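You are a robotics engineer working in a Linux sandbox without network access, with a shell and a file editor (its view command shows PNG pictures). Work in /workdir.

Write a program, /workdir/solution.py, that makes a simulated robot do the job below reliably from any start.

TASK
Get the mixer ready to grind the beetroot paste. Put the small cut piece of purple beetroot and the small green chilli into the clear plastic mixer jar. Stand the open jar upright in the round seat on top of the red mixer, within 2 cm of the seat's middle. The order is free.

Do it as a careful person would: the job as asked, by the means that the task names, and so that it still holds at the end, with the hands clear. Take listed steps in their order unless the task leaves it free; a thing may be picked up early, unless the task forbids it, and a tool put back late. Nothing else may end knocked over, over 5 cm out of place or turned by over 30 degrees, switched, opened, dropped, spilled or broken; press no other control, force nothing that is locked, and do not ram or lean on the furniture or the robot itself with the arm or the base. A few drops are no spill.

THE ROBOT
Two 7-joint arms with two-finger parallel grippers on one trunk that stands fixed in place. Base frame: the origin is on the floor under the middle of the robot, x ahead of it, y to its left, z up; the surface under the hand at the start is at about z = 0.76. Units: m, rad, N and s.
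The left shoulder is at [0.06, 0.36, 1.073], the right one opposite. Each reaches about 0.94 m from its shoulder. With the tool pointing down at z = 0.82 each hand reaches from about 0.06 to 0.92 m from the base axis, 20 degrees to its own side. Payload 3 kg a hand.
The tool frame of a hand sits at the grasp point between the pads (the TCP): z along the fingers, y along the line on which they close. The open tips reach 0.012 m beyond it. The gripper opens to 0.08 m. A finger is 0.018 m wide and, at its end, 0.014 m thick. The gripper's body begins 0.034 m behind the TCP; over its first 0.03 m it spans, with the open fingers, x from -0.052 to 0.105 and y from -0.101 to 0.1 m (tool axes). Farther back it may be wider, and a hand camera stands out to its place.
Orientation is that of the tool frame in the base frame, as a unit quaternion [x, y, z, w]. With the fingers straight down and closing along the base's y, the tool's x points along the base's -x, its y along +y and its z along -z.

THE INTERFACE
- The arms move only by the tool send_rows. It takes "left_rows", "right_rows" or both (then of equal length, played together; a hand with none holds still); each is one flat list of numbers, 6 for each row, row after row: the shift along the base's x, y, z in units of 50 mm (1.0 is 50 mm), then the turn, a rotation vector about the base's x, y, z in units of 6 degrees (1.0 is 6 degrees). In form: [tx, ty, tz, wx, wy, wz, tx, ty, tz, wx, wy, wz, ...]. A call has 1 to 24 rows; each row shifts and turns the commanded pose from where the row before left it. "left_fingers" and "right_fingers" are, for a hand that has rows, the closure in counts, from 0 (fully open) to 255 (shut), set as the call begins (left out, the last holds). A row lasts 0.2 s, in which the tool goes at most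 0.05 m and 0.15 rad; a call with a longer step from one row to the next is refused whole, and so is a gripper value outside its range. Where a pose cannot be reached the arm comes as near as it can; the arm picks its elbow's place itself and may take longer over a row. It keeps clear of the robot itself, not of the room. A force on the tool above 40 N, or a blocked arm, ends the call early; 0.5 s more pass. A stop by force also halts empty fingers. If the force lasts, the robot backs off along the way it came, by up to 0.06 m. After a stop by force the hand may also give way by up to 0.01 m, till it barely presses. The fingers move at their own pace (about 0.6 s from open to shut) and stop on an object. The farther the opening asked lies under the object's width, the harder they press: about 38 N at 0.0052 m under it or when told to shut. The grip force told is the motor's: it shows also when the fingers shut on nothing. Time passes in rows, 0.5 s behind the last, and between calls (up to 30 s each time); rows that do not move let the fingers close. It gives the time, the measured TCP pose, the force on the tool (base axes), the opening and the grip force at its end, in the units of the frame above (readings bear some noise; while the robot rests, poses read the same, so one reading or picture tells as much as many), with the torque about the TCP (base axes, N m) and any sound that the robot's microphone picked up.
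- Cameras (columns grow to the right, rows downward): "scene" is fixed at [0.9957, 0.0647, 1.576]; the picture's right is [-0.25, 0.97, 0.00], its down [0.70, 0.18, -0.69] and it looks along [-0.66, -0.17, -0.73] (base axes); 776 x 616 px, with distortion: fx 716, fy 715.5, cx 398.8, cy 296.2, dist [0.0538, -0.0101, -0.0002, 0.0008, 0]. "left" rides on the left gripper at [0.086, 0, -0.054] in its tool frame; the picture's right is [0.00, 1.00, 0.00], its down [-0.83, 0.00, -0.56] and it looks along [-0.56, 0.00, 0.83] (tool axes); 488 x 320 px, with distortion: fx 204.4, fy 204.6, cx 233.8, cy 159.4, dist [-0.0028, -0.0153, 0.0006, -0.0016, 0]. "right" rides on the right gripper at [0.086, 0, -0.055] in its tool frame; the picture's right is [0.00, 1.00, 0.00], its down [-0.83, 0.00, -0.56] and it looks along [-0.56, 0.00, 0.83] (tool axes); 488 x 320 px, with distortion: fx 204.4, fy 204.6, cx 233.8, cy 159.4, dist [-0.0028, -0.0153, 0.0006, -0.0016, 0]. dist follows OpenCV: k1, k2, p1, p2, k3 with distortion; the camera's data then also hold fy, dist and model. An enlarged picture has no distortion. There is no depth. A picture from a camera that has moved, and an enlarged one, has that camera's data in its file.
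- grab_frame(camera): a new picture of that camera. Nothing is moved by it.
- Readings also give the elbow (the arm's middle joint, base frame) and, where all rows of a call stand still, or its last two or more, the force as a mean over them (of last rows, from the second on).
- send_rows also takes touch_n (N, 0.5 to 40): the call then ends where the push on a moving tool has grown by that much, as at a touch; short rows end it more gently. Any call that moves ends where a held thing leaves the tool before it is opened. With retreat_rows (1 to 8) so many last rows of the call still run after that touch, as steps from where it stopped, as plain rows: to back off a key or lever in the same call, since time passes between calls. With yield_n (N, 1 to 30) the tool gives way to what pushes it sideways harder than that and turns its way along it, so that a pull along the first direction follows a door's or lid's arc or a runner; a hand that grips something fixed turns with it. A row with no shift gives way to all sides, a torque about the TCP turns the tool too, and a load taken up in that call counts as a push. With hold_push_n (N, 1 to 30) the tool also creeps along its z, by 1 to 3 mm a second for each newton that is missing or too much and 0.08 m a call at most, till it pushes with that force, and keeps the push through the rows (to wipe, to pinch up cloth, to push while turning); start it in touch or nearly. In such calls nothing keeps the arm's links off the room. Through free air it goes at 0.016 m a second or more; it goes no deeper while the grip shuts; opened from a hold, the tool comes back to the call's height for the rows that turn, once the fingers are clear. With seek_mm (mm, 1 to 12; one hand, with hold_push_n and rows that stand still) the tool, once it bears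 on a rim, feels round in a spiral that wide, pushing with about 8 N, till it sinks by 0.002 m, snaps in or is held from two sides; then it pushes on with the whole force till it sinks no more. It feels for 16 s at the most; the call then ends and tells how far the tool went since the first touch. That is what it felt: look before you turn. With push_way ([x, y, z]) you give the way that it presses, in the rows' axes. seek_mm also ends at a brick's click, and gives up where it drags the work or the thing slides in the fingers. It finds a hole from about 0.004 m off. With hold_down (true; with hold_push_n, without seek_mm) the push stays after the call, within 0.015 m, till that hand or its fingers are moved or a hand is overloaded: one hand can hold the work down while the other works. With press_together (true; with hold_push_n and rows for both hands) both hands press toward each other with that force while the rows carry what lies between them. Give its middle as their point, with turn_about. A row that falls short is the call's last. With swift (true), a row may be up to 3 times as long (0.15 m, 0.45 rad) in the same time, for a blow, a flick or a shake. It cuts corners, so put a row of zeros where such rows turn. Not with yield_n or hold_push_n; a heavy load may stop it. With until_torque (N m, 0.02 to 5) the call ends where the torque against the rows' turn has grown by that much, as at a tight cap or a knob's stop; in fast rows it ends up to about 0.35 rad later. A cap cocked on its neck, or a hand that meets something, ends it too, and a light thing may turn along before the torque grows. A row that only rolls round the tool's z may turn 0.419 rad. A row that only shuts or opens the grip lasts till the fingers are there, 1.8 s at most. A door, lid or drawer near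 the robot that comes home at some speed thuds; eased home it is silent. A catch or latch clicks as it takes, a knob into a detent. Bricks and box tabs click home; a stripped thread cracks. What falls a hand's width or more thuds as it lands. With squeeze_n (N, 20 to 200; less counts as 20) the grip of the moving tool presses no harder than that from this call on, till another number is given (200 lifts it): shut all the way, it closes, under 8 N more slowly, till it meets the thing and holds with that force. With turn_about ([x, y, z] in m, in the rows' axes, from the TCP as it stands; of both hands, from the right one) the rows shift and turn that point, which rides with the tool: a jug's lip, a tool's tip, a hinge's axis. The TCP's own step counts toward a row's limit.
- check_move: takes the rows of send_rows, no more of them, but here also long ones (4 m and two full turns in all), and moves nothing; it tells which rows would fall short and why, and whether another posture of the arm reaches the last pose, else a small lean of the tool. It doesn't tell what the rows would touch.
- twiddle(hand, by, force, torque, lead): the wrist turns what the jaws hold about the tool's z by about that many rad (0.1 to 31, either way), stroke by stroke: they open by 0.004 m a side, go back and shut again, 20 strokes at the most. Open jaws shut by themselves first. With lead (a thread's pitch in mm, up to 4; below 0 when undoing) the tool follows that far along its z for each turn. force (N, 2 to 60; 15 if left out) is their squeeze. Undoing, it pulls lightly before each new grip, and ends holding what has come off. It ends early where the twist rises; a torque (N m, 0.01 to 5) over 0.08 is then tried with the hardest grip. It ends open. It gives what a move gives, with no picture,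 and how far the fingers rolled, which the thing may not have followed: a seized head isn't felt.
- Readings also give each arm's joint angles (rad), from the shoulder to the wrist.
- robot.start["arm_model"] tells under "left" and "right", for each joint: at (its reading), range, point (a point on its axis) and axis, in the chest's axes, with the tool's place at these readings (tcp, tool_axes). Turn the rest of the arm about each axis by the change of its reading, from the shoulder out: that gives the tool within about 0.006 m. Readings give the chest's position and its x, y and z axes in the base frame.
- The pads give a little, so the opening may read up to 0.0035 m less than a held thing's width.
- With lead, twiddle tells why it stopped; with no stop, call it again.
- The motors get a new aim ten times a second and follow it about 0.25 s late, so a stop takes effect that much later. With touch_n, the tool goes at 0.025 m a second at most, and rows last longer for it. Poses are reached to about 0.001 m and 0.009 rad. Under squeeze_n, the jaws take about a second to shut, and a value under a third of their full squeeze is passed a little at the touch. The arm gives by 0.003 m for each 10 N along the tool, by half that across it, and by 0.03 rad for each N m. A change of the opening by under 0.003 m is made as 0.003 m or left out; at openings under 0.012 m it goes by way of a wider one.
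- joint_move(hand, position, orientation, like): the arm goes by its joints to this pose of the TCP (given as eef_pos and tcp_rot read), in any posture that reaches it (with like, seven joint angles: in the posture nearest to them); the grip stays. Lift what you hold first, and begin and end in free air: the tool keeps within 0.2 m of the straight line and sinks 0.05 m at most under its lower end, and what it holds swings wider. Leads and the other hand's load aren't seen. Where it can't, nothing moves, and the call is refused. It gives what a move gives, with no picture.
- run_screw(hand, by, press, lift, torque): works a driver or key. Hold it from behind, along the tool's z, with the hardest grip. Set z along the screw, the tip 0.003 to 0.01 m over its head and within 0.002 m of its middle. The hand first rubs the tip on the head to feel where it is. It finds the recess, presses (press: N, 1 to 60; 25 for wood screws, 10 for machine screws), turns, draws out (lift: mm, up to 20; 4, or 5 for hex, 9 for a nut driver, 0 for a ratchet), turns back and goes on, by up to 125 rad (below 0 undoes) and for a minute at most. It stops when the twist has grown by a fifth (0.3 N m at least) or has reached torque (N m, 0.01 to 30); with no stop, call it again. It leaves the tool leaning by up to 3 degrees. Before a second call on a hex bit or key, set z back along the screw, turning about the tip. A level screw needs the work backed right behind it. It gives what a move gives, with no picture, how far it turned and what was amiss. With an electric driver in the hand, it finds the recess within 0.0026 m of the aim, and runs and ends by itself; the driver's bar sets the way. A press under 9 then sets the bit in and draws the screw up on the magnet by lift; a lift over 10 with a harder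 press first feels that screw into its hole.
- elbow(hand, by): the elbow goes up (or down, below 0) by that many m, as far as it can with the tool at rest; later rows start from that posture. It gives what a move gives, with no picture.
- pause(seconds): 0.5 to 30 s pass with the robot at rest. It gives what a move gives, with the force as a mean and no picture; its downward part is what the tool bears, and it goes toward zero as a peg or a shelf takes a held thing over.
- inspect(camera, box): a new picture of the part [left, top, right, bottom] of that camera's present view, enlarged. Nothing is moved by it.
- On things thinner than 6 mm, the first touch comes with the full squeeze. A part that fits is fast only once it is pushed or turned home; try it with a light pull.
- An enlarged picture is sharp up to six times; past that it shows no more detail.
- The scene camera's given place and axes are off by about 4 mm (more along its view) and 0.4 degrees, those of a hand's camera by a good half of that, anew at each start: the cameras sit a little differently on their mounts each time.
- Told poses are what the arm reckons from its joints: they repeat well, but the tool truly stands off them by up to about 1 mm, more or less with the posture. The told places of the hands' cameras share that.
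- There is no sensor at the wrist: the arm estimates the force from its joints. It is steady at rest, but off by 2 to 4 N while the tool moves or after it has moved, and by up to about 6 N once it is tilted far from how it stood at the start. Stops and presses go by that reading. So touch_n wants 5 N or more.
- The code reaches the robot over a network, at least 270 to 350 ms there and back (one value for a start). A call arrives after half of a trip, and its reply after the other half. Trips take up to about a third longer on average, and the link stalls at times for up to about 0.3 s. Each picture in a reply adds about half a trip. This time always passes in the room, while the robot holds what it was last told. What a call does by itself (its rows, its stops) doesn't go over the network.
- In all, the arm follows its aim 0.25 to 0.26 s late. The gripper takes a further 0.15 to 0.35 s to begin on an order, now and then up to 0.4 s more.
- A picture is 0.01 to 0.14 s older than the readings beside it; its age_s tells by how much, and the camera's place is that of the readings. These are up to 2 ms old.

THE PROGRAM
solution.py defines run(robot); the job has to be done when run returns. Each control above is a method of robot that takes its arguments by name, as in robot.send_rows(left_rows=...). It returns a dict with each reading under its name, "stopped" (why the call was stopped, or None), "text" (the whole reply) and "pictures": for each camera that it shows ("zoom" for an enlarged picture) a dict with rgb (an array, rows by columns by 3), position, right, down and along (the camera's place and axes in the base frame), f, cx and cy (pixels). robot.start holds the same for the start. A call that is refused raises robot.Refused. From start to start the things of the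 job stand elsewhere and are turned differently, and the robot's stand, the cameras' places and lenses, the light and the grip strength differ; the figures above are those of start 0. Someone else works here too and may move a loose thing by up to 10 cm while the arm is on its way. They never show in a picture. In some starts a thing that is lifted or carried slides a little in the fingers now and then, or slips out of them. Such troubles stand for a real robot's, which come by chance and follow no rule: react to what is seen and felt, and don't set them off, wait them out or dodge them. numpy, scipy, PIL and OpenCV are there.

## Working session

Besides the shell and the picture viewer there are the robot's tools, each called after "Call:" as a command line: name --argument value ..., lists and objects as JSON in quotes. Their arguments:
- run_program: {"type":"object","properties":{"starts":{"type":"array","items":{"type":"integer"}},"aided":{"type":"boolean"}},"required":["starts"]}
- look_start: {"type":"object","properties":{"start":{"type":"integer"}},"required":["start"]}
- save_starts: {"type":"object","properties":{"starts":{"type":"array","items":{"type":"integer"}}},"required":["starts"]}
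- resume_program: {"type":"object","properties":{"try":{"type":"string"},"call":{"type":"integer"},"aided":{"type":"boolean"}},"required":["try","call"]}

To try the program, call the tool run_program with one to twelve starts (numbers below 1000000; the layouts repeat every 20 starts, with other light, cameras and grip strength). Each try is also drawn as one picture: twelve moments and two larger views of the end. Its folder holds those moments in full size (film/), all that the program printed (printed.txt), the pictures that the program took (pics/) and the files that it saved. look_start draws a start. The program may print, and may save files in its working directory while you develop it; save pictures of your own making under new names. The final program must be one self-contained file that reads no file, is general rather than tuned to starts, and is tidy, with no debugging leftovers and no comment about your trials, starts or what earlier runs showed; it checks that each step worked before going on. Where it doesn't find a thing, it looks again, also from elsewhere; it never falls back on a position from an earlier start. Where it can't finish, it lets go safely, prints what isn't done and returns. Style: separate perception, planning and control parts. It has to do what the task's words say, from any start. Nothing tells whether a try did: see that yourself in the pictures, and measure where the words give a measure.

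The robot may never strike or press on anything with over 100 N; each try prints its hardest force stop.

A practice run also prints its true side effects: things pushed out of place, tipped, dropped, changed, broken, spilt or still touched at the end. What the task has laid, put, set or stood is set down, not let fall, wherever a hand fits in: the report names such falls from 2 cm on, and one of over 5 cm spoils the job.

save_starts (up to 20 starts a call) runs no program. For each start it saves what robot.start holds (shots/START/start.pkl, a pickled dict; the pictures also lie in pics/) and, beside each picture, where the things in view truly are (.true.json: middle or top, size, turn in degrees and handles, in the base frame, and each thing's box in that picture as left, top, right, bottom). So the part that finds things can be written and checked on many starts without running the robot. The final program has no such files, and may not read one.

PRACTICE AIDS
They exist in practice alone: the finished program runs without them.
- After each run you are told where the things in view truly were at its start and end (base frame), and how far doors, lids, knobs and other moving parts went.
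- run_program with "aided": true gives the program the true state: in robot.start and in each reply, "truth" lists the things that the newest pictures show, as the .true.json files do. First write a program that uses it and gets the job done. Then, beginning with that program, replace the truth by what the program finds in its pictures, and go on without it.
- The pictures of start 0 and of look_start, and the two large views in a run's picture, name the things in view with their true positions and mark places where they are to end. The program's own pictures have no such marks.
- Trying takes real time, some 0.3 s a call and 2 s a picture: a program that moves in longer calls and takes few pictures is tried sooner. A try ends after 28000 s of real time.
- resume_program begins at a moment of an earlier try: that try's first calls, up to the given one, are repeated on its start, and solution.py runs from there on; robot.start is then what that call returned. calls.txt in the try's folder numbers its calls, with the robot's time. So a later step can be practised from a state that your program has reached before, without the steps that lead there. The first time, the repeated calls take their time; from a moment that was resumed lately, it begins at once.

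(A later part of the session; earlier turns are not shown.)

View /workdir/runs/025_start2017/film.png

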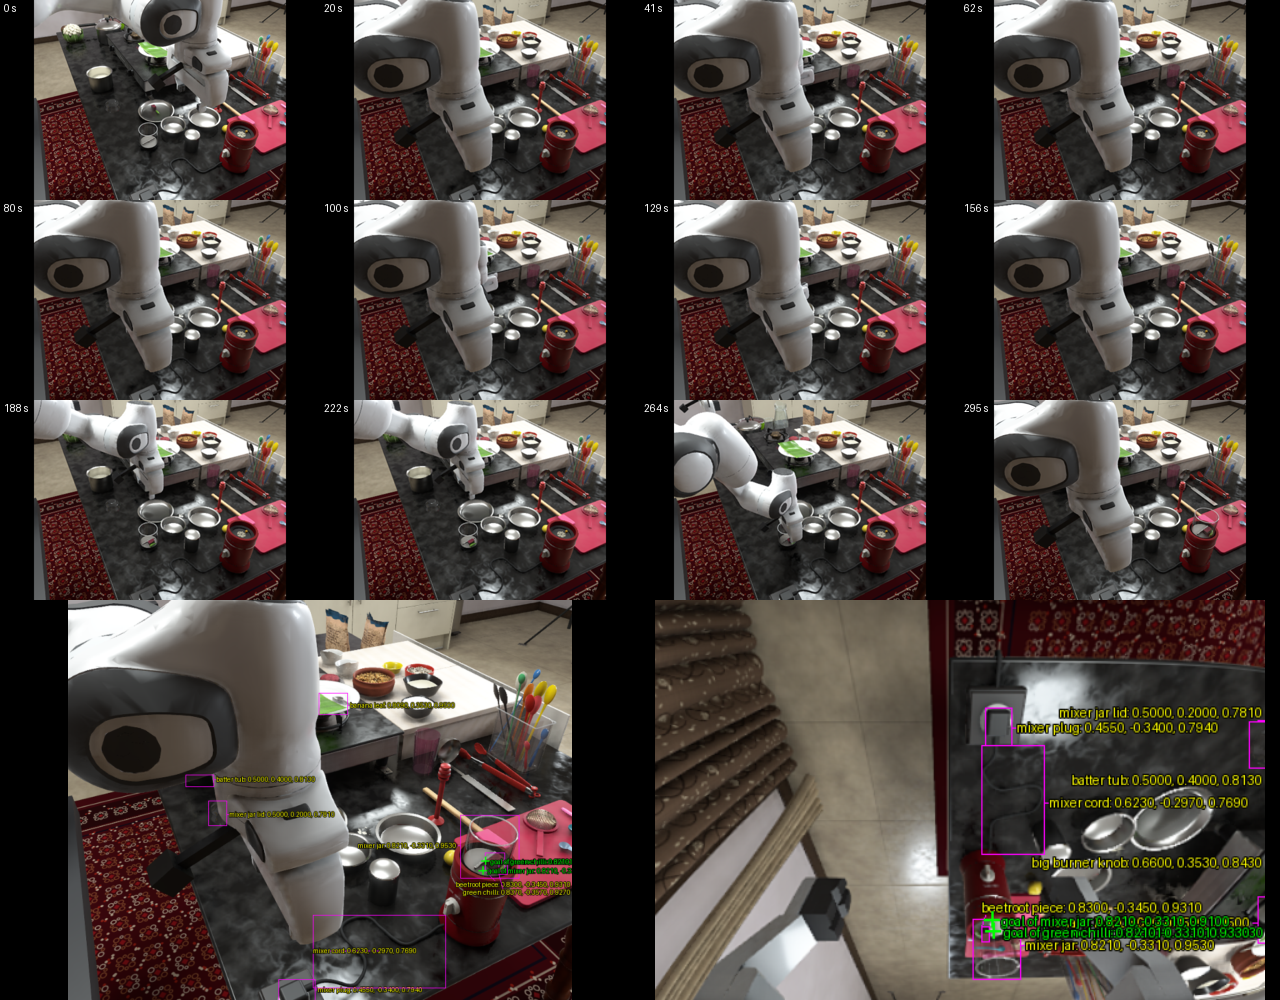

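```bash
cd /workdir && ls runs/025_start2017; for d in runs/024_* runs/025_*; do echo "== $d"; cat $d/printed.txt | head -20; done
```

```text
calls.txt
film
film.png
pics
printed.txt
solution.py
== runs/024_start44
the beetroot piece is in the jar
the green chilli is in the jar
the jar stands in the mixer's seat
Done: the jar stands in the mixer's seat with the beetroot and the chilli in it
== runs/024_start45
the beetroot piece is in the jar
the green chilli is in the jar
the jar stands in the mixer's seat
Done: the jar stands in the mixer's seat with the beetroot and the chilli in it
== runs/024_start46
the beetroot piece is in the jar
the green chilli is in the jar
the jar stands in the mixer's seat
Done: the jar stands in the mixer's seat with the beetroot and the chilli in it
== runs/024_start47
the beetroot piece is in the jar
the green chilli is in the jar
the jar stands in the mixer's seat
Done: the jar stands in the mixer's seat with the beetroot and the chilli in it
== runs/024_start48
the beetroot piece is in the jar
the green chilli is in the jar
the jar stands in the mixer's seat
Done: the jar stands in the mixer's seat with the beetroot and the chilli in it
== runs/024_start49
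the beetroot piece is in the jar
the green chilli is in the jar
the jar stands in the mixer's seat
Done: the jar stands in the mixer's seat with the beetroot and the chilli in it
== runs/024_start50
the beetroot piece is in the jar
the green chilli is in the jar
the jar stands in the mixer's seat
Done: the jar stands in the mixer's seat with the beetroot and the chilli in it
== runs/024_start51
the beetroot piece is in the jar
the green chilli is in the jar
the jar stands in the mixer's seat
Done: the jar stands in the mixer's seat with the beetroot and the chilli in it
== runs/024_start52
the beetroot piece is in the jar
the green chilli is in the jar
the jar stands in the mixer's seat
Done: the jar stands in the mixer's seat with the beetroot and the chilli in it
== runs/024_start53
the beetroot piece is in the jar
the green chilli is in the jar
the jar stands in the mixer's seat
Done: the jar stands in the mixer's seat with the beetroot and the chilli in it
== runs/024_start54
the beetroot piece is in the jar
the green chilli is in the jar
mixer jar: it slipped out of the fingers
mixer jar: it is 90 degrees off upright; standing it up
the jar stands in the mixer's seat
Done: the jar stands in the mixer's seat with the beetroot and the chilli in it
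== runs/024_start55
the beetroot piece is in the jar
the green chilli is in the jar
the jar stands in the mixer's seat
Done: the jar stands in the mixer's seat with the beetroot and the chilli in it
== runs/025_start2006
the beetroot piece is in the jar
the green chilli is in the jar
the jar stands in the mixer's seat
Done: the jar stands in the mixer's seat with the beetroot and the chilli in it
== runs/025_start2013
the beetroot piece is in the jar
the green chilli is in the jar
the jar stands in the mixer's seat
Done: the jar stands in the mixer's seat with the beetroot and the chilli in it
== runs/025_start2017
the beetroot piece is in the jar
green chilli: it has moved; looking again
the green chilli is in the jar
mixer jar: it slipped out of the fingers
mixer jar: it slipped out of the fingers
the jar stands in the mixer's seat
Done: the jar stands in the mixer's seat with the beetroot and the chilli in it
== runs/025_start56
beetroot piece: it has moved; looking again
the beetroot piece is in the jar
the green chilli is in the jar
the jar stands in the mixer's seat
Done: the jar stands in the mixer's seat with the beetroot and the chilli in it
== runs/025_start57
the beetroot piece is in the jar
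green chilli: it has moved; looking again
the green chilli is in the jar
the jar stands in the mixer's seat
Done: the jar stands in the mixer's seat with the beetroot and the chilli in it
== runs/025_start58
the beetroot piece is in the jar
the green chilli is in the jar
the jar stands in the mixer's seat
Done: the jar stands in the mixer's seat with the beetroot and the chilli in it
== runs/025_start59
the beetroot piece is in the jar
green chilli: it has moved; looking again
the green chilli is in the jar
the jar stands in the mixer's seat
Done: the jar stands in the mixer's seat with the beetroot and the chilli in it
== runs/025_start60
the beetroot piece is in the jar
the green chilli is in the jar
the jar stands in the mixer's seat
Done: the jar stands in the mixer's seat with the beetroot and the chilli in it
== runs/025_start61
the beetroot piece is in the jar
the green chilli is in the jar
the jar stands in the mixer's seat
Done: the jar stands in the mixer's seat with the beetroot and the chilli in it
== runs/025_start62
the beetroot piece is in the jar
the green chilli is in the jar
mixer jar: it slipped out of the fingers
the jar stands in the mixer's seat
Done: the jar stands in the mixer's seat with the beetroot and the chilli in it
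== runs/025_start63
the beetroot piece is in the jar
the green chilli is in the jar
the jar stands in the mixer's seat
Done: the jar stands in the mixer's seat with the beetroot and the chilli in it
== runs/025_start71
the beetroot piece is in the jar
the green chilli is in the jar
the jar stands in the mixer's seat
Done: the jar stands in the mixer's seat with the beetroot and the chilli in it
```

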